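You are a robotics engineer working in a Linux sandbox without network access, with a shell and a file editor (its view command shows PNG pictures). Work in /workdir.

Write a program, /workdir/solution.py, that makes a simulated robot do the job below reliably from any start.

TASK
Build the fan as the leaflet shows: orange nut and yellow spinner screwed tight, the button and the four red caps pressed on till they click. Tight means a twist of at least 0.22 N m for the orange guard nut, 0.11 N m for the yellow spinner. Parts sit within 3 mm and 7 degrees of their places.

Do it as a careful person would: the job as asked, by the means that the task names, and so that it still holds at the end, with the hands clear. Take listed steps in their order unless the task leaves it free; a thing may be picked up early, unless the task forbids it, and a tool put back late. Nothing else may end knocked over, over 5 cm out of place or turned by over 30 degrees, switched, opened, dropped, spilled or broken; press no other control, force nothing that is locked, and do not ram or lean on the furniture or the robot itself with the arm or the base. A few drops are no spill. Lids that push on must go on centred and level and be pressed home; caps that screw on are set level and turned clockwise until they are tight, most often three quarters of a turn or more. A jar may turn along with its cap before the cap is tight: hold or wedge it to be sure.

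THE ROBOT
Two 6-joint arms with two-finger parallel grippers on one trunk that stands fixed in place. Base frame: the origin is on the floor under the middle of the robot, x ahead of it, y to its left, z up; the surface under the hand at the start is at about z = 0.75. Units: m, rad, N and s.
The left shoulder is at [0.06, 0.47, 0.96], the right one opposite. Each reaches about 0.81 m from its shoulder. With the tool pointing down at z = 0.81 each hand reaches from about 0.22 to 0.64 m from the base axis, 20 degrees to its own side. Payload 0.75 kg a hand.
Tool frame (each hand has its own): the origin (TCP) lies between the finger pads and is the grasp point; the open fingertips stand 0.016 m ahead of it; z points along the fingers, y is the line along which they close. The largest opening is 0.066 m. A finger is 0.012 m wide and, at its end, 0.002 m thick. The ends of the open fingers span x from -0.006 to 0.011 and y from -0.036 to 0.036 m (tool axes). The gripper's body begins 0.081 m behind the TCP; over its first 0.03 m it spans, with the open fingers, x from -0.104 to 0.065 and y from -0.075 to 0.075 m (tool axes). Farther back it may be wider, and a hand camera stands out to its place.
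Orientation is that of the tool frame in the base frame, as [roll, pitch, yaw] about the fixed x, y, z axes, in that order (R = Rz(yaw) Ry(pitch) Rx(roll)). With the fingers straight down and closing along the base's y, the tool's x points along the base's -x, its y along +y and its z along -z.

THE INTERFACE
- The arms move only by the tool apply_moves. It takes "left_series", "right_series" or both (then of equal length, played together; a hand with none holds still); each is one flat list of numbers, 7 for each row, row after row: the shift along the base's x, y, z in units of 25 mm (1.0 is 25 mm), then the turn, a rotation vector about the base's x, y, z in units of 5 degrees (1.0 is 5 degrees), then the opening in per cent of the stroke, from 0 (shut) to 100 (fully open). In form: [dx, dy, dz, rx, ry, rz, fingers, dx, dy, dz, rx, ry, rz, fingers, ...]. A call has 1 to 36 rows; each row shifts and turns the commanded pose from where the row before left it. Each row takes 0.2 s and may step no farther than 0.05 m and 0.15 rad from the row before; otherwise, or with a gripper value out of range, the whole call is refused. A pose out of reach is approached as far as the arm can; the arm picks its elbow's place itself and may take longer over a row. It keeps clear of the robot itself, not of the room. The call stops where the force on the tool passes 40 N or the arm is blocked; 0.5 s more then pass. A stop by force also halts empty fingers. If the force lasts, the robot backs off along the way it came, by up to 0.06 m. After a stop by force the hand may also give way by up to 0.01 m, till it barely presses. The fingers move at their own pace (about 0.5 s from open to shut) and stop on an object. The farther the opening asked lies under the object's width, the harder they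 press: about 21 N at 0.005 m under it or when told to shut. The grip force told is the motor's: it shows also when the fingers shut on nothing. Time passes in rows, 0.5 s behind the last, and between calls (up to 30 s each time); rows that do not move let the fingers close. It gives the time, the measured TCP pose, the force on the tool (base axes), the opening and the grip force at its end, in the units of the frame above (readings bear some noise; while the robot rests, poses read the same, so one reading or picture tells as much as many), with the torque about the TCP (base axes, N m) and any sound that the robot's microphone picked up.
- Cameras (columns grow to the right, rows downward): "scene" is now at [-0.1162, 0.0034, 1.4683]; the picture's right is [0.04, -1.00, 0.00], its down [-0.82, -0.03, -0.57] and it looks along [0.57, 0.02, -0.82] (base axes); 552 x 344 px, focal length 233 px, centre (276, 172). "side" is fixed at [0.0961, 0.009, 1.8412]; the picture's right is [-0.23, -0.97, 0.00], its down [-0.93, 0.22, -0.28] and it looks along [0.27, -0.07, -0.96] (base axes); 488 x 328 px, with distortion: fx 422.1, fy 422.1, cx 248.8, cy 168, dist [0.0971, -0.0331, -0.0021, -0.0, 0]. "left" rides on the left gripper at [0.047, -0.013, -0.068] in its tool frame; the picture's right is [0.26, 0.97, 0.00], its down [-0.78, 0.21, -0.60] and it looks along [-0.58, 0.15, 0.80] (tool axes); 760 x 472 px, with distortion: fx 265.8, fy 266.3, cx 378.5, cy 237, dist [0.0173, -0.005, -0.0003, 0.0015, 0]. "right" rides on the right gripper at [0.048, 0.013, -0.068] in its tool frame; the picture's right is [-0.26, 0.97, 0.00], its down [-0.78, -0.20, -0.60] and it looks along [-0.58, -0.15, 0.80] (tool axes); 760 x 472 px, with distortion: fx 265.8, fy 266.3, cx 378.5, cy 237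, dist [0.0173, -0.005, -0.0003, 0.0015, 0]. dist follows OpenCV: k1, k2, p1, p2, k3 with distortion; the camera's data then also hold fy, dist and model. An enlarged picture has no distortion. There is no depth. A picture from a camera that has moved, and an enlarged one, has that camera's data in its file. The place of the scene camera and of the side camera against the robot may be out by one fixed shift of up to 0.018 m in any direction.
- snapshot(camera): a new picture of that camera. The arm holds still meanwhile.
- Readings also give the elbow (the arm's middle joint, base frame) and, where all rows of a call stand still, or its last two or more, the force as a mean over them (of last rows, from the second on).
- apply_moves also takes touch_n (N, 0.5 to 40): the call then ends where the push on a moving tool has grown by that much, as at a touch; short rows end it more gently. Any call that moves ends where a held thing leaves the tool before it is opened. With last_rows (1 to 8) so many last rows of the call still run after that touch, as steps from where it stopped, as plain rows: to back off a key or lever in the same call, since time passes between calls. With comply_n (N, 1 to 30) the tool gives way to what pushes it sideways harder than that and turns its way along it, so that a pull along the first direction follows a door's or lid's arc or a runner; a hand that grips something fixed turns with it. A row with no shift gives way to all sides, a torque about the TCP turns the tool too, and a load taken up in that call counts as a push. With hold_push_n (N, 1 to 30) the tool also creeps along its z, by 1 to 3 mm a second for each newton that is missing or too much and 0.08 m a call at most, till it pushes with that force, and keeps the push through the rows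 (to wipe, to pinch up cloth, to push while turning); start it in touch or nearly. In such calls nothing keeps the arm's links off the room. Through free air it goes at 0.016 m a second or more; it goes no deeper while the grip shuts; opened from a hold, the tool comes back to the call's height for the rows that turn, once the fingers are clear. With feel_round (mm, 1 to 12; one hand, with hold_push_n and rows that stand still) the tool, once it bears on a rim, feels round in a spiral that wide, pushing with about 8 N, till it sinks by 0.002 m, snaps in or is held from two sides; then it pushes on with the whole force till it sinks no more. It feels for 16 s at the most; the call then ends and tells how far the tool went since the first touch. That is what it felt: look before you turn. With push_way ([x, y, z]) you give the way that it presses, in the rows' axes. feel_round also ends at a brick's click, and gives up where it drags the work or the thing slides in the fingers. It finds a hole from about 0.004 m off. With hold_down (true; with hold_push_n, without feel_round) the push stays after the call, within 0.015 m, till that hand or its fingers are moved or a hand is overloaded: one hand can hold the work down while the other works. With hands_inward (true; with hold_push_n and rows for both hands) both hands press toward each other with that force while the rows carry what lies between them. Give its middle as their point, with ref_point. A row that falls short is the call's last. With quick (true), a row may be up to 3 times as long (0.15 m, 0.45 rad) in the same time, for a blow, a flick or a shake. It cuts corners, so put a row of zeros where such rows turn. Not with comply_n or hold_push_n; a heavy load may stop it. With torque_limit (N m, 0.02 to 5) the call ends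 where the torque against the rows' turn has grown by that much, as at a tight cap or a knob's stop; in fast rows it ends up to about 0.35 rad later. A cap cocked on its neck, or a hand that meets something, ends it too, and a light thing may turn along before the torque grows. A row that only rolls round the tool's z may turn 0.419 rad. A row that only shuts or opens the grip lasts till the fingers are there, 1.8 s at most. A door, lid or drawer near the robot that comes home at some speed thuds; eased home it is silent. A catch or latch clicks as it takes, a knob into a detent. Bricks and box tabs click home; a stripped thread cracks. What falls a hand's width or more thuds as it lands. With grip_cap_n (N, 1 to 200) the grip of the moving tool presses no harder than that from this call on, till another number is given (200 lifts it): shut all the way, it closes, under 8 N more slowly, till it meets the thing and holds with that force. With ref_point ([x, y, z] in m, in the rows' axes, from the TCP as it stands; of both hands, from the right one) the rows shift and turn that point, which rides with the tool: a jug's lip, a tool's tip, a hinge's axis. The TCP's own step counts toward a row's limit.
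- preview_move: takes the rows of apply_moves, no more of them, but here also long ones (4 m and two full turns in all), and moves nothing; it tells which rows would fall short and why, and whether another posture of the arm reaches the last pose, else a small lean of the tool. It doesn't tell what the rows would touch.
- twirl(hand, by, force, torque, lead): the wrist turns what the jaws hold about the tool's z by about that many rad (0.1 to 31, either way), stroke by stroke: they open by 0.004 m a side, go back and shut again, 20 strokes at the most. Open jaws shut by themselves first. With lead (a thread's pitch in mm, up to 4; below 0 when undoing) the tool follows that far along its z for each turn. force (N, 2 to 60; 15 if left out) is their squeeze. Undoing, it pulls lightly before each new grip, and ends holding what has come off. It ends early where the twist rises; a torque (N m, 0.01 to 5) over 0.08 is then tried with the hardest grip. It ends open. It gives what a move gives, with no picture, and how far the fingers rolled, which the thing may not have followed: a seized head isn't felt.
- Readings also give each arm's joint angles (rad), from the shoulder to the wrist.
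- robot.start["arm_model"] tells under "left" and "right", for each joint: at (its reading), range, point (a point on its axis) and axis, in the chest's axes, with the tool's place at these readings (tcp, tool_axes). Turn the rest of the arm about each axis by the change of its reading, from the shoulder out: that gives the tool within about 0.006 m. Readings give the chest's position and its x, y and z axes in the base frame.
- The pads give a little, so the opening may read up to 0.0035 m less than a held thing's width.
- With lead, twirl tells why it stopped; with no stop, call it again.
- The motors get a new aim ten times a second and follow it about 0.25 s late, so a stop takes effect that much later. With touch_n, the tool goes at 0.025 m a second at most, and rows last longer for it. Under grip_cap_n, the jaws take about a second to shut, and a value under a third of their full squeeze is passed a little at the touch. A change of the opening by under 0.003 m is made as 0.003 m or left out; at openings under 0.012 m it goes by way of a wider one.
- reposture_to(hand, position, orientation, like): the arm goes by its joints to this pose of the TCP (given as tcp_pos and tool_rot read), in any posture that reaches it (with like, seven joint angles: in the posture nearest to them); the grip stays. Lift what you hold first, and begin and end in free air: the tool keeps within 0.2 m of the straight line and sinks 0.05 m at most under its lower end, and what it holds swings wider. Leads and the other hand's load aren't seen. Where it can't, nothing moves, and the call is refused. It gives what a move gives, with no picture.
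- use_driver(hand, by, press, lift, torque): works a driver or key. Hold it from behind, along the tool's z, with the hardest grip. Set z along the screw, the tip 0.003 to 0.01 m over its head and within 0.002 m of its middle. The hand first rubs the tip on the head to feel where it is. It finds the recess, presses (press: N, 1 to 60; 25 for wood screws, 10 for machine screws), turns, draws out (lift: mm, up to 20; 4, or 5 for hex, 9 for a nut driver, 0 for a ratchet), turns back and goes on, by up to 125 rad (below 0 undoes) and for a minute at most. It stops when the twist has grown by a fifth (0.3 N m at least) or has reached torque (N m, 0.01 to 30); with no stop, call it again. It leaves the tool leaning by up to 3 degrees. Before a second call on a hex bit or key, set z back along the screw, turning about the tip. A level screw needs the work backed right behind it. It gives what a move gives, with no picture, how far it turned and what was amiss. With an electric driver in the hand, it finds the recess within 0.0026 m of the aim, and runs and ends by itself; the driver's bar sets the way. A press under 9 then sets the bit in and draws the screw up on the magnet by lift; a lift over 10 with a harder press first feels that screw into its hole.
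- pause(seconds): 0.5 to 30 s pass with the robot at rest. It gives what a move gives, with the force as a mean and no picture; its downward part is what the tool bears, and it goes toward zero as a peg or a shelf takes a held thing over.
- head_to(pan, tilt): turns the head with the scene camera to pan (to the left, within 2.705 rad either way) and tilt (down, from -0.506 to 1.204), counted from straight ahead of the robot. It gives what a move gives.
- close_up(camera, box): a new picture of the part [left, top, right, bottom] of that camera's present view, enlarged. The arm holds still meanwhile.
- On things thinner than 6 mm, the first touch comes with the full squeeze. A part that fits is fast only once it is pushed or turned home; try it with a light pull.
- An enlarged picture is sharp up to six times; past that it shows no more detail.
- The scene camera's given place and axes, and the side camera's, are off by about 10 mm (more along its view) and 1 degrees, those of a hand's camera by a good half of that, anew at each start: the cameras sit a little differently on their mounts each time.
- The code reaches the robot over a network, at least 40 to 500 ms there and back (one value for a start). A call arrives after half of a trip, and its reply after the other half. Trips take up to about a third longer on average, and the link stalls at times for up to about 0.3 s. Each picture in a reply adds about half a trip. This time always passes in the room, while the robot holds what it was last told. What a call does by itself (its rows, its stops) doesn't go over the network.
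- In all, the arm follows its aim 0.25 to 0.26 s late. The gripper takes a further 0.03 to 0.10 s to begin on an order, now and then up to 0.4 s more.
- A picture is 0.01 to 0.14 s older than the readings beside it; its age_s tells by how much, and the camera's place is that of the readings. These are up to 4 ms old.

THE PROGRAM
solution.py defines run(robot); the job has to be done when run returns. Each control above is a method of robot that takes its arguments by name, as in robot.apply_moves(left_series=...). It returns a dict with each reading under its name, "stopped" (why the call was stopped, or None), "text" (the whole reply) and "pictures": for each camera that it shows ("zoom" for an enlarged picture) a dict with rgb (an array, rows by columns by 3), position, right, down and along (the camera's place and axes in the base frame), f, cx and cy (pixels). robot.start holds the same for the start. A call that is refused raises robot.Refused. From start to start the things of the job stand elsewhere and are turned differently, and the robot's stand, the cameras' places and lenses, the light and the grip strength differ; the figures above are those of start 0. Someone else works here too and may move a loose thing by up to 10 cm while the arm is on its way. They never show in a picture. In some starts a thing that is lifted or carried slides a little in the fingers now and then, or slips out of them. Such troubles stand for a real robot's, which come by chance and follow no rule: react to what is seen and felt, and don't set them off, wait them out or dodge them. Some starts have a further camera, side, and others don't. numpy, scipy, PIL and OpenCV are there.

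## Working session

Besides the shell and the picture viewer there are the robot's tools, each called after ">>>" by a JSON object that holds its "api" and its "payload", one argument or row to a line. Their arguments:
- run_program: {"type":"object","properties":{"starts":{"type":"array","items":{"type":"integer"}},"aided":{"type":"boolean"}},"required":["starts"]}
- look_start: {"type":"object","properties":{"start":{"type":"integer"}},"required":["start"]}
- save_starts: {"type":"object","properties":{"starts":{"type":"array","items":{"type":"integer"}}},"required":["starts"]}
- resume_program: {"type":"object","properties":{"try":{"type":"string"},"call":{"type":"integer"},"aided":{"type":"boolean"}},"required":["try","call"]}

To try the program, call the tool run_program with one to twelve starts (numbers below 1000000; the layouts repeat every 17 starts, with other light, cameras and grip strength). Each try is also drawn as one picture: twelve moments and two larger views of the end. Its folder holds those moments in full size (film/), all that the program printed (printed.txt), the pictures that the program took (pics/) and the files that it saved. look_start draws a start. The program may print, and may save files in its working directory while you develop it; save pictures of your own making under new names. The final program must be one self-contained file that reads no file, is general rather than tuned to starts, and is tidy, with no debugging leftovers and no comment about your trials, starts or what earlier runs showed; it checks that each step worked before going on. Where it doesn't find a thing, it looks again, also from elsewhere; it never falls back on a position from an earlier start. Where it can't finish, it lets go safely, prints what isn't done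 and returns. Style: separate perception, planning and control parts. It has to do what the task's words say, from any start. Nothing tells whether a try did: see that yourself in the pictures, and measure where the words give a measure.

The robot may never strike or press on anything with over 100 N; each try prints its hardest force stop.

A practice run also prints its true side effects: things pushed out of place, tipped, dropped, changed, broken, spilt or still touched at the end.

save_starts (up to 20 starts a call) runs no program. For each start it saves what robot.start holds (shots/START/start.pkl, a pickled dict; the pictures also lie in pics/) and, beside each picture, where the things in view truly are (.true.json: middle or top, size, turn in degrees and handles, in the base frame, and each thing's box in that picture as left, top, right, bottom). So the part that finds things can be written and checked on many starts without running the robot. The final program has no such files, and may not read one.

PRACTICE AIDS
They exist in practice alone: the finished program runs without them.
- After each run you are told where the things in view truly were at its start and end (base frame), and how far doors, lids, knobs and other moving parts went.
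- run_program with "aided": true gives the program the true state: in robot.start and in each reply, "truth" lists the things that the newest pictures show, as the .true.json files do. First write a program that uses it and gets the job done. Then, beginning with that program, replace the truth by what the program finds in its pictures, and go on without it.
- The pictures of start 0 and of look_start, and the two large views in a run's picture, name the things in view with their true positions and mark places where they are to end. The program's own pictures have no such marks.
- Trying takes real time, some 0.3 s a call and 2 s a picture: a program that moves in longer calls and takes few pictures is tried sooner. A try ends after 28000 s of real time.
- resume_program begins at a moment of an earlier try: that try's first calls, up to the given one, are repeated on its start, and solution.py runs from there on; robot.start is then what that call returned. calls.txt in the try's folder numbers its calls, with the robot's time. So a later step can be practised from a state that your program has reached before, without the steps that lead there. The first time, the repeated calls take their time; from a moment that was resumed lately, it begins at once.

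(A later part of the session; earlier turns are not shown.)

View /workdir/tmp/m.png

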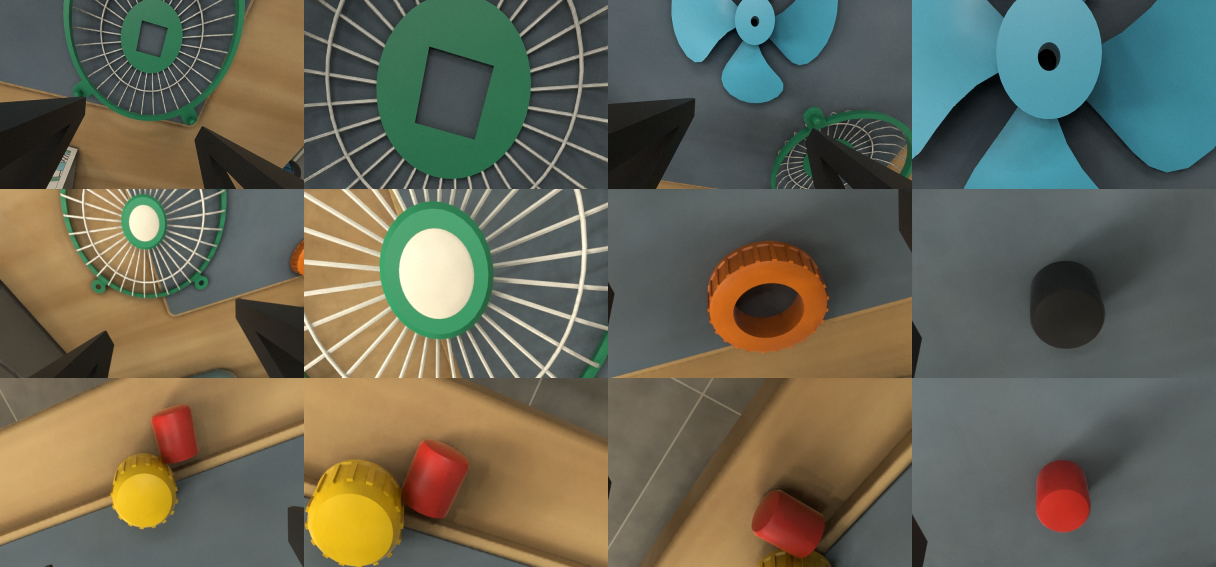

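```bash
cd /workdir; wc -l src/* dev/*.py; cat src/a_geometry.py src/b_mesh.py src/c_shapes.py
```

```text
   100 src/a_geometry.py
    67 src/b_mesh.py
   115 src/c_shapes.py
    77 src/d_kin.py
   224 src/e_vision.py
   111 src/f_search.py
   101 src/g_calibration.py
    35 src/h_room.py
   189 src/k_arm.py
    52 dev/c1.py
    25 dev/c2.py
    60 dev/cal16.py
    18 dev/ctl0.py
    15 dev/e1.py
    34 dev/e10.py
    20 dev/e2.py
    27 dev/e3.py
    17 dev/e4.py
    19 dev/e5.py
    43 dev/e6.py
    42 dev/e7.py
    48 dev/e8.py
    18 dev/e9.py
    36 dev/foot2.py
    20 dev/fr.py
    21 dev/fr2.py
    16 dev/fr3.py
    15 dev/fr4.py
    19 dev/fr5.py
     5 dev/fr6.py
    12 dev/fr7.py
    22 dev/fr8.py
    55 dev/geo.py
    10 dev/geo1.py
    17 dev/geo2.py
    30 dev/geo3.py
    27 dev/geo4.py
    44 dev/geo5.py
    32 dev/geo6.py
   111 dev/h0.py
   111 dev/h0x.py
    23 dev/kin1.py
    37 dev/kin_old.py
    37 dev/lay.py
    42 dev/lib0.py
    10 dev/mk0.py
    15 dev/mont.py
    42 dev/off.py
    20 dev/p1.py
    18 dev/p10.py
    18 dev/p11.py
    10 dev/p12.py
    12 dev/p13.py
    13 dev/p14.py
    17 dev/p15.py
    12 dev/p16.py
    20 dev/p17.py
    20 dev/p2.py
    10 dev/p3.py
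    25 dev/p4.py
    22 dev/p5.py
    10 dev/p6.py
    21 dev/p7.py
    20 dev/p8.py
    11 dev/p9.py
    10 dev/plot.py
    38 dev/s1.py
    10 dev/t1.py
    13 dev/t2.py
     7 dev/v1.py
     8 dev/v2.py
     5 dev/v3.py
  2636 total
"""Builds the desk fan as its leaflet shows.

The file has four parts: geometry and part shapes, perception, planning and control.
Lengths are in metres and angles in radians; a pose is a 4 x 4 matrix.
"""
import functools
import itertools
from dataclasses import dataclass, field

import cv2
import numpy as np
from scipy.optimize import least_squares
from scipy.spatial.transform import Rotation

# ======================================================================================
# Geometry
# ======================================================================================

MM = 1e-3
DEG = np.pi / 180
UP = np.array([0.0, 0.0, 1.0])


def unit(v):
    v = np.asarray(v, float)
    return v / np.maximum(np.linalg.norm(v, axis=-1, keepdims=True), 1e-12)


def length(v):
    return float(np.linalg.norm(v))


def wrap(angle, period=2 * np.pi):
    return (angle + period / 2) % period - period / 2


def heading(v):
    return float(np.arctan2(v[1], v[0]))


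def level(angle):
    """The horizontal unit vector with this heading."""
    return np.array([np.cos(angle), np.sin(angle), 0.0])


def rot(vector):
    return cv2.Rodrigues(np.asarray(vector, float))[0]


def rotvec(matrix):
    return Rotation.from_matrix(matrix[:3, :3]).as_rotvec()


def rot_z(angle):
    return rot(UP * angle)


def rot_between(a, b):
    """The smallest rotation that takes the direction a to the direction b."""
    axis = np.cross(a, b)
    return rot(unit(axis) * np.arctan2(length(axis), np.dot(a, b)))


def angle_between(a, b):
    return float(np.arctan2(length(np.cross(a, b)), np.dot(a, b)))


def pose(position=(0, 0, 0), rotation=None):
    t = np.eye(4)
    t[:3, 3] = position
    if rotation is not None:
        t[:3, :3] = rotation
    return t


def inverse(t):
    return pose(-t[:3, :3].T @ t[:3, 3], t[:3, :3].T)


def apply(t, points):
    return np.asarray(points) @ t[:3, :3].T + t[:3, 3]


def nudged(t, step):
    """The pose shifted by step[:3] and turned about its own origin by step[3:], in the outer frame."""
    return pose(t[:3, 3] + step[:3], rot(step[3:]) @ t[:3, :3])


def shifted(t, shift):
    return pose(t[:3, 3] + shift, t[:3, :3])


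def difference(a, b):
    """The step that nudges the pose b to the pose a."""
    return np.r_[a[:3, 3] - b[:3, 3], rotvec(a[:3, :3] @ b[:3, :3].T)]


def tilt_of(t):
    return angle_between(t[:3, 2], UP)

# ======================================================================================
# Part shapes
# ======================================================================================

GREEN, BLUE, RED, ORANGE, YELLOW, DARK, CREAM, STEEL, WOOD, FINGER, HIDDEN = range(11)
BACKDROP = -1


class Mesh:
    """A painted surface of flat four-sided faces, with the edges that the faces share."""

    def __init__(self, *lofts):
        points, faces, paints, edges = [], [], [], []
        for rings, paint in lofts:
            first_point, first_face = sum(map(len, points)), sum(map(len, faces))
            bands, sides = len(rings) - 1, rings.shape[1]
            p = first_point + np.arange((bands + 1) * sides).reshape(bands + 1, sides)
            f = first_face + np.arange(bands * sides).reshape(bands, sides)
            p_next, f_before = np.roll(p, -1, 1), np.roll(f, 1, 1)
            points.append(rings.reshape(-1, 3))
            faces.append(np.stack([p[:-1], p_next[:-1], p_next[1:], p[1:]], -1).reshape(-1, 4))
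            paints.append(np.repeat(np.broadcast_to(paint, bands), sides))
            edges.append(np.stack([p[:-1], p[1:], f_before, f], -1).reshape(-1, 4))
            edges.append(np.stack([p[1:-1], p_next[1:-1], f[1:], f[:-1]], -1).reshape(-1, 4))
            if np.allclose(rings[0], rings[-1]):
                edges.append(np.stack([p[0], p_next[0], f[0], f[-1]], -1))
        self.points, self.faces = np.vstack(points), np.vstack(faces)
        self.paints, edges = np.concatenate(paints), np.vstack(edges)
        # An edge is (start, end, the face on its left seen from outside, the face on its right).
        self.edges = edges[np.linalg.norm(self.points[edges[:, 0]] - self.points[edges[:, 1]], axis=1) > 1e-7]
        quads = self.points[self.faces]
        self.normals = unit(np.cross(quads[:, 2] - quads[:, 0], quads[:, 3] - quads[:, 1]))
        self.centres = quads.mean(1)


def circle(radius, sides):
    angles = np.arange(sides) * 2 * np.pi / sides
    return radius * np.stack([np.cos(angles), np.sin(angles)], -1)


def square(half, sides):
    """A square drawn with as many points as circle() uses; sides is a multiple of eight."""
    points = circle(1, sides)
    return half * points / np.abs(points).max(1, keepdims=True)


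def loft(sections, paint, place=None):
    """Joins (outline, height) sections given in millimetres, from the underside outwards and up."""
    rings = np.array([np.c_[outline, np.full(len(outline), z)] for outline, z in sections]) * MM
    return (rings if place is None else apply(place, rings)), paint


def lathe(profile, paint, sides=32, place=None):
    """A solid of revolution from (radius, height) pairs in millimetres."""
    return loft([(circle(r, sides), z) for r, z in profile], paint, place)


def prism(sections, paint, place=None):
    """A loft that is closed at both ends."""
    (low, z0), (high, z1) = sections[0], sections[-1]
    ends = [(np.broadcast_to(np.mean(o, 0), np.shape(o)), np.mean(z)) for o, z in ((low, z0), (high, z1))]
    return loft([ends[0], *sections, ends[1]], paint, place)


def ring(inner, outer, low, high):
    return [(inner, low), (outer, low), (outer, high), (inner, high), (inner, low)]

# Every part's own frame has its origin in the middle of its underside and z up its axis.
# The foot's origin lies under the shaft, with x towards the toe.
PIN_ANGLES = np.pi / 4 + np.arange(4) * np.pi / 2
PIN_CIRCLE = 99 * MM
PEG = np.array([100, 0, 20]) * MM
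TABLE_TOP, BOARD_TOP = 0.750, 0.757
BOARD_HALF = np.array([0.155, 0.4])
WORK_PLACE = np.array([0.5, 0.0, BOARD_TOP])        # the middle of the space ahead that both arms reach


def on_pin_circle(angle):
    return pose(level(angle) * PIN_CIRCLE, rot_z(angle))


def foot_mesh():
    plate = np.array([(125.1, 0), (124.7, 17.9), (119.5, 31.4), (109.3, 41.4), (96.1, 46.4), (40.1, 55.3), (-8, 62.6),
                      (-21.6, 61.2), (-37.2, 55.8), (-51.7, 44.3), (-61.7, 28.2), (-65.2, 12.8), (-65.7, 0),
                      (-65.6, -29.8), (-57.6, -49.5), (-40.5, -62.2), (-22.1, -64.4), (-8.1, -62.2), (40, -54.4),
                      (96, -45.8), (109.2, -41.2), (119.5, -31.3), (124.6, -17.9)])
    inset = plate + 1.5 * unit(np.roll(plate, -1, 0) - np.roll(plate, 1, 0))[:, ::-1] * [-1, 1]
    key = square(14.8, 8)[1::2]
    lofts = [prism([(inset, 2.2), (plate, 5.2), (plate, 18.2), (inset, 20.7)], CREAM),
             lathe([(0, 30), (28, 30), (36.1, 42), (36.1, 93), (34.1, 95), (0, 95)], CREAM),
             prism([(key, 95), (key, 97.3)], DARK),
             lathe([(13.5, 97.3), (13.5, 112.5), (5.9, 112.5), (5.9, 117), (2.95, 117), (2.95, 155), (2, 156),
                    (0, 156)], [CREAM] * 2 + [STEEL] * 5, 24),
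             lathe([(2.9, 20), (2.9, 29.3), (2.3, 29.9), (0, 29.9)], DARK, 16, pose(PEG * [1, 1, 0]))]
    bracket = np.vstack([circle(15.7, 16)[:9], [(-19, -43), (19, -43)]])
    for angle in (0, np.pi):
        place = pose(63 * MM * UP, rot_z(angle) @ rot([np.pi / 2, 0, 0]))
        lofts.append(prism([(bracket, 37.5), (bracket, 43.6)], CREAM, place))
        lofts.append(lathe([(8.75, 43.6), (8.75, 49.4), (7.2, 50.9), (0, 50.9)], GREEN, 24, place))
    return Mesh(*lofts)


def rear_guard_mesh():
    hole, hub = square(15.55, 48), circle(37.05, 48)
    lug = np.vstack([np.roll(circle(8.9, 24), 6, 0)[:13], [(-13, 8.9), (-13, -8.9)]])
    lofts = [lathe(ring(82.95, 88, 33.8, 42.1), GREEN, 96),
             loft([(hole, 0), (hub, 0), (hub, 3.1), (hole, 3.1), (hole, 0)], GREEN)]
    for angle in PIN_ANGLES:
        lofts.append(prism([(lug, 37.4), (lug, 42)], GREEN, on_pin_circle(angle)))
        lofts.append(lathe([(2.95, 42), (2.95, 54.2), (2.35, 54.8), (0, 54.8)], GREEN, 16, on_pin_circle(angle)))
    return Mesh(*lofts)


def front_guard_mesh():
    bridge = np.array([(-14, -6.1), (-6, -6.1), (-6, 6.1), (-14, 6.1)])
    lofts = [lathe(ring(83.05, 88, 0, 6), GREEN, 96),
             lathe([(0, 41), (20, 41), (20, 53.5), (18, 55.8), (13.1, 55.8), (0, 56)], [GREEN] * 4 + [CREAM])]
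    for angle in PIN_ANGLES:
        lofts.append(lathe(ring(3.65, 9, 0, 3.9), GREEN, 24, on_pin_circle(angle)))
        lofts.append(prism([(bridge, 0), (bridge, 3.9)], GREEN, on_pin_circle(angle)))
    return Mesh(*lofts)


def propeller_mesh():
    blade = np.array([(13.4, -5.3, 5.7), (39.9, -17.9, 4.1), (47.5, -20.6, 3.9), (55, -20.7, 4), (62.3, -16.9, 4.7),
                      (68.2, -8.3, 6), (71.3, 4.5, 7.8), (70.4, 18.4, 9.8), (63.9, 32.9, 12.1), (54.4, 42.1, 14.2),
                      (46.4, 44.8, 15.4), (39, 42, 16.6), (27.5, 21.3, 15.7), (21.1, 13.4, 15), (11.3, 4.8, 14.4)])
    sections = [(blade[:, :2], blade[:, 2] - 0.6), (blade[:, :2], blade[:, 2])]
    return Mesh(lathe(ring(3.35, 16.1, 0, 28), BLUE),
                *(prism(sections, BLUE, pose(rotation=rot_z(k * np.pi / 2))) for k in range(4)))


def knob_mesh(radius, shoulder, crown, height, paint):
    """A round cap with a bevelled top and a blind hole underneath; the crown is (radius, height)."""
    return Mesh(lathe([(0, 1), (3.3, 1), (3.3, 0), (radius, 0), (radius, shoulder), crown, (0, height)],
                      [HIDDEN] * 2 + [paint] * 4))


def finger_mesh(opening):
    """Both fingers in the tool frame. Only their slim ends are modelled closely enough to be fitted."""
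    sections = [(-70, -24, 26, 9, 52), (-38, -21, 24, 5, 46), (-24, -16, 16.4, 3.9, 19.7), (16, -1.4, 8.6, -0.1, 1.6)]
    lofts = []
    for side in (1, -1):
        outlines = [((np.array([(x1, y0), (x1, y1), (x0, y1), (x0, y0)]) + [0, opening / MM / 2]) * [1, side], z)
                    for z, x0, x1, y0, y1 in sections]
        lofts.append(prism([(outline[::side], z) for outline, z in outlines], [HIDDEN] * 3 + [FINGER] * 2))
    return Mesh(*lofts)


def cloud_of(*meshes, spacing=4 * MM):
    """Points spread over the surfaces of meshes."""
    points = []
    for quad in (mesh.points[face] for mesh in meshes for face in mesh.faces):
        sides = np.linalg.norm(quad - np.roll(quad, 1, 0), axis=1)
        u, v = (np.linspace(0, 1, int(span / spacing) + 2)[:, None] for span in (sides[1::2].max(), sides[::2].max()))
        near, far = quad[0] + u * (quad[1] - quad[0]), quad[3] + u * (quad[2] - quad[3])
        points.append((near + v[:, None] * (far - near)).reshape(-1, 3))
    points = np.vstack(points)
    return points[np.unique(np.floor(points / spacing), axis=0, return_index=True)[1]]


class Kind:
    """One kind of part. The cage is the profile of a guard's wires, which are too thin to be fitted."""

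    def __init__(self, name, mesh, paint, period=0.0, cage=None):
        self.name, self.mesh, self.paint = name, mesh, paint
        self.period = period        # the turn about its axis after which it looks the same; 0 for round parts
        self.radius = np.linalg.norm(mesh.points[:, :2], axis=1).max()
        self.height = mesh.points[:, 2].max()
        self.cloud = cloud_of(mesh, *([Mesh(lathe(cage, HIDDEN))] if cage else []))


FOOT = Kind("foot", foot_mesh(), CREAM, 2 * np.pi)
REAR = Kind("rear guard", rear_guard_mesh(), GREEN, np.pi / 2, [(37, 2), (62, 4), (76, 11), (84, 22), (86, 34)])
FRONT = Kind("front guard", front_guard_mesh(), GREEN, np.pi / 2, [(86, 6), (84, 18), (76, 30), (60, 39), (20, 43)])
PROPELLER = Kind("propeller", propeller_mesh(), BLUE, np.pi / 2)
NUT = Kind("nut", Mesh(lathe([(14, 0), (23.85, 0), (23.85, 13.2), (22.5, 14.1), (14, 14.1), (14, 0)], ORANGE, 48)),
           ORANGE)
SPINNER = Kind("spinner", knob_mesh(13.47, 16.2, (10.75, 19.7), 21, YELLOW), YELLOW)
BUTTON = Kind("button", knob_mesh(10.95, 14.7, (10.2, 16.5), 17, DARK), DARK)
CAP = Kind("cap", knob_mesh(7.98, 15.85, (7.25, 17.45), 18, RED), RED)
```

```bash
cd /workdir; cat src/d_kin.py src/e_vision.py
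```

```text
# ======================================================================================
# Kinematics
# ======================================================================================

DOWN = np.diag([-1.0, 1.0, -1.0])


def rot_y(angle):
    return rot([0, angle, 0])


def facing(yaw, tilt=0.0):
    """A tool rotation: fingers down and leaning by tilt towards the heading yaw, closing across it."""
    return rot_z(yaw) @ rot_y(-tilt) @ DOWN


class Chain:
    """One arm: waist, shoulder, elbow and a three-axis wrist. With all joints at zero it points up."""
    MOVING = [0, 1, 3, 4, 5, 6]

    def __init__(self, start, side):
        model = start["arm_model"][side]
        chest = pose(start["chest position"], np.array(start["chest axes"]).T)
        _, self.shoulder, elbow, _, wrist, _ = apply(chest, np.array(model["point"])[self.MOVING])
        self.limits = np.array(model["range"])[self.MOVING]
        self.upper, self.fore = length(elbow - self.shoulder), length(wrist - elbow)
        self.hand = length(apply(chest, model["tcp"]) - wrist)
        out = level(heading(wrist - self.shoulder))
        self.crank = np.arctan2((elbow - self.shoulder) @ out, elbow[2] - self.shoulder[2]) - model["at"][1]
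        self.first_tool = chest @ pose(model["tcp"], Rotation.from_matrix(np.array(model["tool_axes"]).T).as_matrix())
        axes = np.array(model["axis"])[self.MOVING] @ chest[:3, :3].T
        self.signs = np.sign(np.sum(axes * self.jacobian(self.solve(self.first_tool))[3:].T, 1))

    def joints(self, q):
        """The places of the elbow and the wrist."""
        out = level(q[0])
        elbow = self.shoulder + self.upper * (np.sin(q[1] + self.crank) * out + np.cos(q[1] + self.crank) * UP)
        return elbow, elbow + self.fore * (np.sin(q[1] + q[2]) * out + np.cos(q[1] + q[2]) * UP)

    def forward(self, q):
        rotation = rot_z(q[0]) @ rot_y(q[1] + q[2]) @ rot_z(q[3]) @ rot_y(q[4]) @ rot_z(q[5])
        return pose(self.joints(q)[1] + self.hand * rotation[:, 2], rotation)

    def jacobian(self, q, point=np.zeros(3)):
        """How each joint shifts a point that rides with the tool, and turns the tool."""
        elbow, wrist = self.joints(q)
        tool, forearm = self.forward(q), rot_z(q[0]) @ rot_y(q[1] + q[2]) @ rot_z(q[3])
        across = level(q[0] + np.pi / 2)
        axes = np.array([UP, across, across, forearm[:, 2], forearm[:, 1], tool[:3, 2]])
        levers = apply(tool, point) - np.array([self.shoulder, self.shoulder, elbow, wrist, wrist, wrist])
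        return np.vstack([np.cross(axes, levers).T, axes.T])

    def spare(self, tool):
        """How much farther the arm could stretch than this tool pose asks."""
        return self.upper + self.fore - length(tool[:3, 3] - self.hand * tool[:3, 2] - self.shoulder)

    def solve(self, tool):
        """The joint angles for a tool pose, elbow up; a pose out of reach gives the stretched arm."""
        to_wrist = tool[:3, 3] - self.hand * tool[:3, 2] - self.shoulder
        waist = heading(to_wrist)
        bend = np.arccos(np.clip((to_wrist @ to_wrist - self.upper ** 2 - self.fore ** 2)
                                 / (2 * self.upper * self.fore), -1, 1))
        lean = (np.arctan2(length(to_wrist[:2]), to_wrist[2])
                - np.arctan2(self.fore * np.sin(bend), self.upper + self.fore * np.cos(bend)))
        w = (rot_z(waist) @ rot_y(lean + bend)).T @ tool[:3, :3]
        return np.array([waist, lean - self.crank, bend + self.crank, np.arctan2(w[1, 2], w[0, 2]),
                         np.arccos(np.clip(w[2, 2], -1, 1)), np.arctan2(w[2, 1], -w[2, 0])])

    def reaches(self, tool, spare=8 * MM):
        """Whether the pose lies within reach, clear of the joints' limits and of a straight wrist."""
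        if self.spare(tool) < spare:
            return False
        q = self.solve(tool)
        return bool((q > self.limits[:, 0] + 0.08).all() and (q < self.limits[:, 1] - 0.08).all()
                    and q[4] > 0.3 and abs(q[3]) < 1.3)


# ======================================================================================
# Perception: pictures, paints and the fitting of shapes to edges
# ======================================================================================

MAT_COLOUR = np.array([85.0, 95.0, 103.0])


class View:
    """A picture as a pinhole camera took it. Camera axes: x right, y down, z along the view."""

    def __init__(self, picture, gains=1.0):
        self.f, self.centre = picture["f"], np.array([picture["cx"], picture["cy"]]) - 0.5
        rgb = picture["rgb"]
        if "dist" in picture:
            lens = np.array([[self.f, 0, self.centre[0]], [0, picture["fy"], self.centre[1]], [0, 0, 1]])
            pinhole = lens.copy()
            pinhole[1, 1] = self.f
            maps = cv2.initUndistortRectifyMap(lens, np.asarray(picture["dist"], float), None, pinhole,
                                               rgb.shape[1::-1], cv2.CV_32F)
            rgb = cv2.remap(rgb, *maps, cv2.INTER_CUBIC, borderMode=cv2.BORDER_REPLICATE)
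        self.rgb = (rgb * gains).astype(np.float32)
        self.size = np.array(rgb.shape[1::-1])
        axes = np.stack([picture["right"], picture["down"], picture["along"]], 1)
        self.told = pose(picture["position"], Rotation.from_matrix(axes).as_matrix())

    def project(self, points):
        return points[..., :2] / np.maximum(points[..., 2:], 1e-4) * self.f + self.centre

    def rays(self, pixels):
        flat = (np.asarray(pixels, float) - self.centre) / self.f
        return np.concatenate([flat, np.ones_like(flat[..., :1])], -1)

    def inside(self, pixels, margin=0):
        return ((pixels >= margin) & (pixels <= self.size - 1 - margin)).all(-1)

    def colours(self, pixels):
        """The colours at a two-dimensional array of pixels."""
        return cv2.remap(self.rgb, pixels.astype(np.float32), None, cv2.INTER_LINEAR,
                         borderMode=cv2.BORDER_REPLICATE)


def likeness(rgb, paint):
    """How much white-balanced colours look like a paint, from 0 to 1."""
    logs = np.log(rgb + 10)
    u, v = logs[..., 0] - logs[..., 1], logs[..., 2] - logs[..., 1]
    if paint == GREEN:
        score = np.minimum((-u - 0.08) / 0.35, (0.04 - v) / 0.2)
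    elif paint == BLUE:
        score = np.minimum((-u - 0.18) / 0.3, (v + 0.08) / 0.12)
    elif paint == RED:
        score = np.minimum((u - 0.28) / 0.4, (v + 0.6) / 0.25)
    elif paint == ORANGE:
        score = np.minimum((u - 0.3) / 0.17, (-v - 0.35) / 0.3)
    elif paint == YELLOW:
        score = np.minimum((-v - 0.45) / 0.35, (0.48 - u) / 0.12)
    elif paint == WOOD:
        score = np.minimum((u - 0.08) / 0.12, (-v - 0.15) / 0.15)
    elif paint == CREAM:
        light = rgb.mean(-1)
        score = np.maximum((light - 110) / 60, np.minimum((u - v + 0.1) / 0.18, (light - 40) / 30))
        score = np.minimum(score, (0.36 - np.hypot(u - 0.03, v + 0.05)) / 0.12)
    else:
        score = np.minimum((92 - rgb.max(-1)) / 45, (0.45 - np.hypot(u, v)) / 0.2)
    return np.clip(score, 0, 1)


def first_hits(rays, bodies):
    """The depth and paint of what each ray meets first among (mesh, pose in the camera) bodies."""
    depth, paint = np.full(len(rays), np.inf), np.full(len(rays), BACKDROP)
    rays32 = rays.astype(np.float32)
    for mesh, place in bodies:
        eye = inverse(place)[:3, 3]
        facing = np.flatnonzero(np.sum((eye - mesh.centres) * mesh.normals, 1) > 0)
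        quads = apply(place, mesh.points)[mesh.faces[facing]]
        walls = unit(np.cross(quads, np.roll(quads, -1, 1))).astype(np.float32)
        within = rays32 @ walls[:, 0].T <= 1e-6
        for k in (1, 2, 3):
            within &= rays32 @ walls[:, k].T <= 1e-6
        r, q = np.nonzero(within)
        normals = mesh.normals[facing[q]] @ place[:3, :3].T
        reach = np.sum(normals * quads[q, 0], 1) / np.minimum(np.sum(normals * rays[r], 1), -1e-9)
        reach[reach <= 0] = np.inf
        np.minimum.at(depth, r, reach)
        nearest = np.isfinite(reach) & (reach == depth[r])
        paint[r[nearest]] = mesh.paints[facing[q[nearest]]]
    return depth, paint


@dataclass
class Outline:
    """Points on the visible paint borders of a shape in one view."""
    view: View
    edges: np.ndarray       # the mesh edge of each point, running with the shape on its left
    along: np.ndarray       # where on that edge, from 0 to 1
    inner: np.ndarray       # the paint on the shape's side
    outer: np.ndarray       # the paint beyond

    def locate(self, mesh, place):
        """The points in the camera frame, their pixels and the outward normals in the picture."""
        start, end = (apply(place, mesh.points[self.edges[:, k]]) for k in (0, 1))
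        points = start + self.along[:, None] * (end - start)
        pixels = self.view.project(points)
        way = unit(self.view.project(points + 1e-4 * unit(end - start)) - pixels)
        return points, pixels, np.stack([-way[:, 1], way[:, 0]], 1)

    def only(self, keep):
        return Outline(self.view, self.edges[keep], self.along[keep], self.inner[keep], self.outer[keep])


def outline_of(view, mesh, place, others=(), most=500, gap=2.0):
    """Samples the borders of a shape that should show in a view, given the other bodies there."""
    eye = inverse(place)[:3, 3]
    facing = np.sum((eye - mesh.centres) * mesh.normals, 1) > 0
    edges = np.vstack([mesh.edges, mesh.edges[:, [1, 0, 3, 2]]])
    left, right = mesh.paints[edges[:, 2]], mesh.paints[edges[:, 3]]
    edges = edges[facing[edges[:, 2]] & (left != HIDDEN) & (~facing[edges[:, 3]] | (left < right))]
    ends = apply(place, mesh.points)[edges[:, :2]]
    pixels = view.project(ends)
    near = (ends[..., 2].min(1) > 0.01) & (pixels.max(1) > 0).all(1) & (pixels.min(1) < view.size).all(1)
    edges, spans = edges[near], np.linalg.norm(pixels[near, 1] - pixels[near, 0], axis=1)
    total = np.r_[0, np.cumsum(spans)]
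    marks = np.arange(0.5, total[-1], max(2.0, total[-1] / most))
    which = np.searchsorted(total, marks, side="right") - 1
    inner = mesh.paints[edges[which, 2]]
    outline = Outline(view, edges[which], (marks - total[which]) / spans[which], inner, inner)
    points, pixels, normals = outline.locate(mesh, place)
    probes = np.vstack([pixels - 0.3 * normals, pixels + gap * normals])
    depth, paint = (a.reshape(2, -1) for a in first_hits(view.rays(probes), [(mesh, place), *others]))
    outline.outer = paint[1]
    clear = (depth[1] > points[:, 2] - 2 * MM) & (paint[0] == inner)
    return outline.only(clear & (paint[1] != inner) & (paint[1] < FINGER) & view.inside(pixels, 3))


def find_edges(outline, pixels, normals, reach):
    """Searches across an outline; gives each edge's offset in pixels and how clear it is."""
    steps = np.arange(-reach - 5, reach + 6)
    line = pixels[:, None] + steps[None, :, None] * normals[:, None]
    side = (normals[:, ::-1] * [1, -1])[:, None]
    rgb = sum(outline.view.colours(line + k * side) for k in (-1.2, 0, 1.2)) / 3
    belongs = np.zeros(rgb.shape[:2])
    for inner, outer in set(zip(outline.inner, outline.outer)):
        rows = (outline.inner == inner) & (outline.outer == outer)
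        if inner in (DARK, FINGER) and outer in (BACKDROP, CREAM):
            belongs[rows] = -np.log(rgb[rows].max(-1) + 10) / 0.5
        elif inner == STEEL:
            belongs[rows] = 0 if outer == BACKDROP else 1 - likeness(rgb[rows], outer)
        elif inner == CREAM and outer not in (BACKDROP, STEEL):
            belongs[rows] = 1 - likeness(rgb[rows], outer)
        else:
            belongs[rows] = likeness(rgb[rows], inner)
    mean = (belongs[:, :-1] + belongs[:, 1:]) / 2
    fall = np.minimum(mean[:, 2:-7] - mean[:, 7:-2], 1) * outline.view.inside(line[:, 5:-5], 3)
    change = np.linalg.norm(rgb[:, 2:] - rgb[:, :-2], axis=2)
    near = steps[5:-5] / (reach + 1)
    best = np.argmax(fall * (1 - 0.5 * near ** 2) * np.sqrt(change[:, 4:-4]), 1)
    rows = np.arange(len(best))[:, None]
    window = best[:, None] + 5 + np.arange(-3, 4)
    contrast = rgb[rows[:, 0], window[:, -1]] - rgb[rows[:, 0], window[:, 0]]
    slope = np.einsum("nkc,nc->nk", rgb[rows, window + 1] - rgb[rows, window - 1], unit(contrast))
    slope = np.maximum(slope - 0.3 * slope.max(1, keepdims=True), 0) + 1e-6
    offset = np.sum(slope * steps[window], 1) / slope.sum(1)
    return offset, np.clip((fall[rows[:, 0], best] - 0.2) / 0.4, 0, 1)


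@dataclass
class Fit:
    """A shape's pose, and how well the pictures bear it out."""
    place: np.ndarray
    cover: np.ndarray       # the covariance of a step that nudges the pose
    share: float            # the share of the expected outline that was found in place
    count: int              # the number of outline points found in place

    def moved(self, frame):
        """The same fit in another frame, given the pose of its present frame in that one."""
        turn = np.kron(np.eye(2), frame[:3, :3])
        return Fit(frame @ self.place, turn @ self.cover @ turn.T, self.share, self.count)


def spread(shift, tilt, turn=None, axis=UP):
    """A pose covariance from standard deviations: of the place, and of turns across and about an axis."""
    along = np.outer(axis, axis)
    cover = np.zeros((6, 6))
    cover[:3, :3] = np.eye(3) * shift ** 2
    cover[3:, 3:] = (np.eye(3) - along) * tilt ** 2 + along * (tilt if turn is None else turn) ** 2
    return cover


def edge_terms(outline, mesh, place, targets):
    """How far an outline lies from its edges, the slope of that, and its noise, all in pixels."""
    points, pixels, normals = outline.locate(mesh, place)
    scale = outline.view.f / points[:, 2]
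    way = np.c_[normals, -np.sum(normals * points[:, :2], 1) / points[:, 2]] * scale[:, None]
    slope = np.c_[way, np.cross(points - place[:3, 3], way)]
    return np.sum((targets - pixels) * normals, 1), slope, np.hypot(0.35, 0.07 * MM * scale)


def fit_shape(views, mesh, guess, cover, others=(), reach=4 * MM, start=None):
    """Fits a shape to the edges in views taken from one place; the guess and its covariance are the prior."""
    prior, place = np.linalg.inv(cover), guess if start is None else start
    normal, share, count = prior, 0.0, 0
    reaches = [reach, reach] + [reach / 2 ** k for k in range(1, 6) if reach / 2 ** k > 0.6 * MM] + [0.6 * MM] * 2
    for reach in reaches:
        found = []
        for view in views:
            outline = outline_of(view, mesh, place, others)
            if len(outline.edges) > 5:
                points, pixels, normals = outline.locate(mesh, place)
                span = int(np.clip(reach * view.f / np.median(points[:, 2]), 2, 70))
                offset, clear = find_edges(outline, pixels, normals, span)
                found.append((outline, pixels + offset[:, None] * normals, clear, np.full(len(clear), span)))
        if not found:
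            return Fit(place, cover, 0.0, 0)
        clear, spans = (np.concatenate([f[k] for f in found]) for k in (2, 3))
        for narrowing in (1.0, 0.6, 0.35, 0.2, 0.2):
            terms = [edge_terms(outline, mesh, place, targets) for outline, targets, _, _ in found]
            miss, slope, noise = (np.concatenate(t) for t in zip(*terms))
            width = np.maximum(1.5 * noise, spans * narrowing * 0.5)
            weight = clear / (1 + (miss / width) ** 2) ** 2 / noise ** 2 * min(1, 120 / len(miss))
            normal = slope.T @ (slope * weight[:, None]) + prior
            place = nudged(place, np.linalg.solve(normal, slope.T @ (weight * miss) + prior @ difference(guess, place)))
        good = (clear > 0.3) & (np.abs(miss) < 3 * noise)
        share, count = float(good.mean()), int(good.sum())
    return Fit(place, np.linalg.inv(normal), share, count)
```

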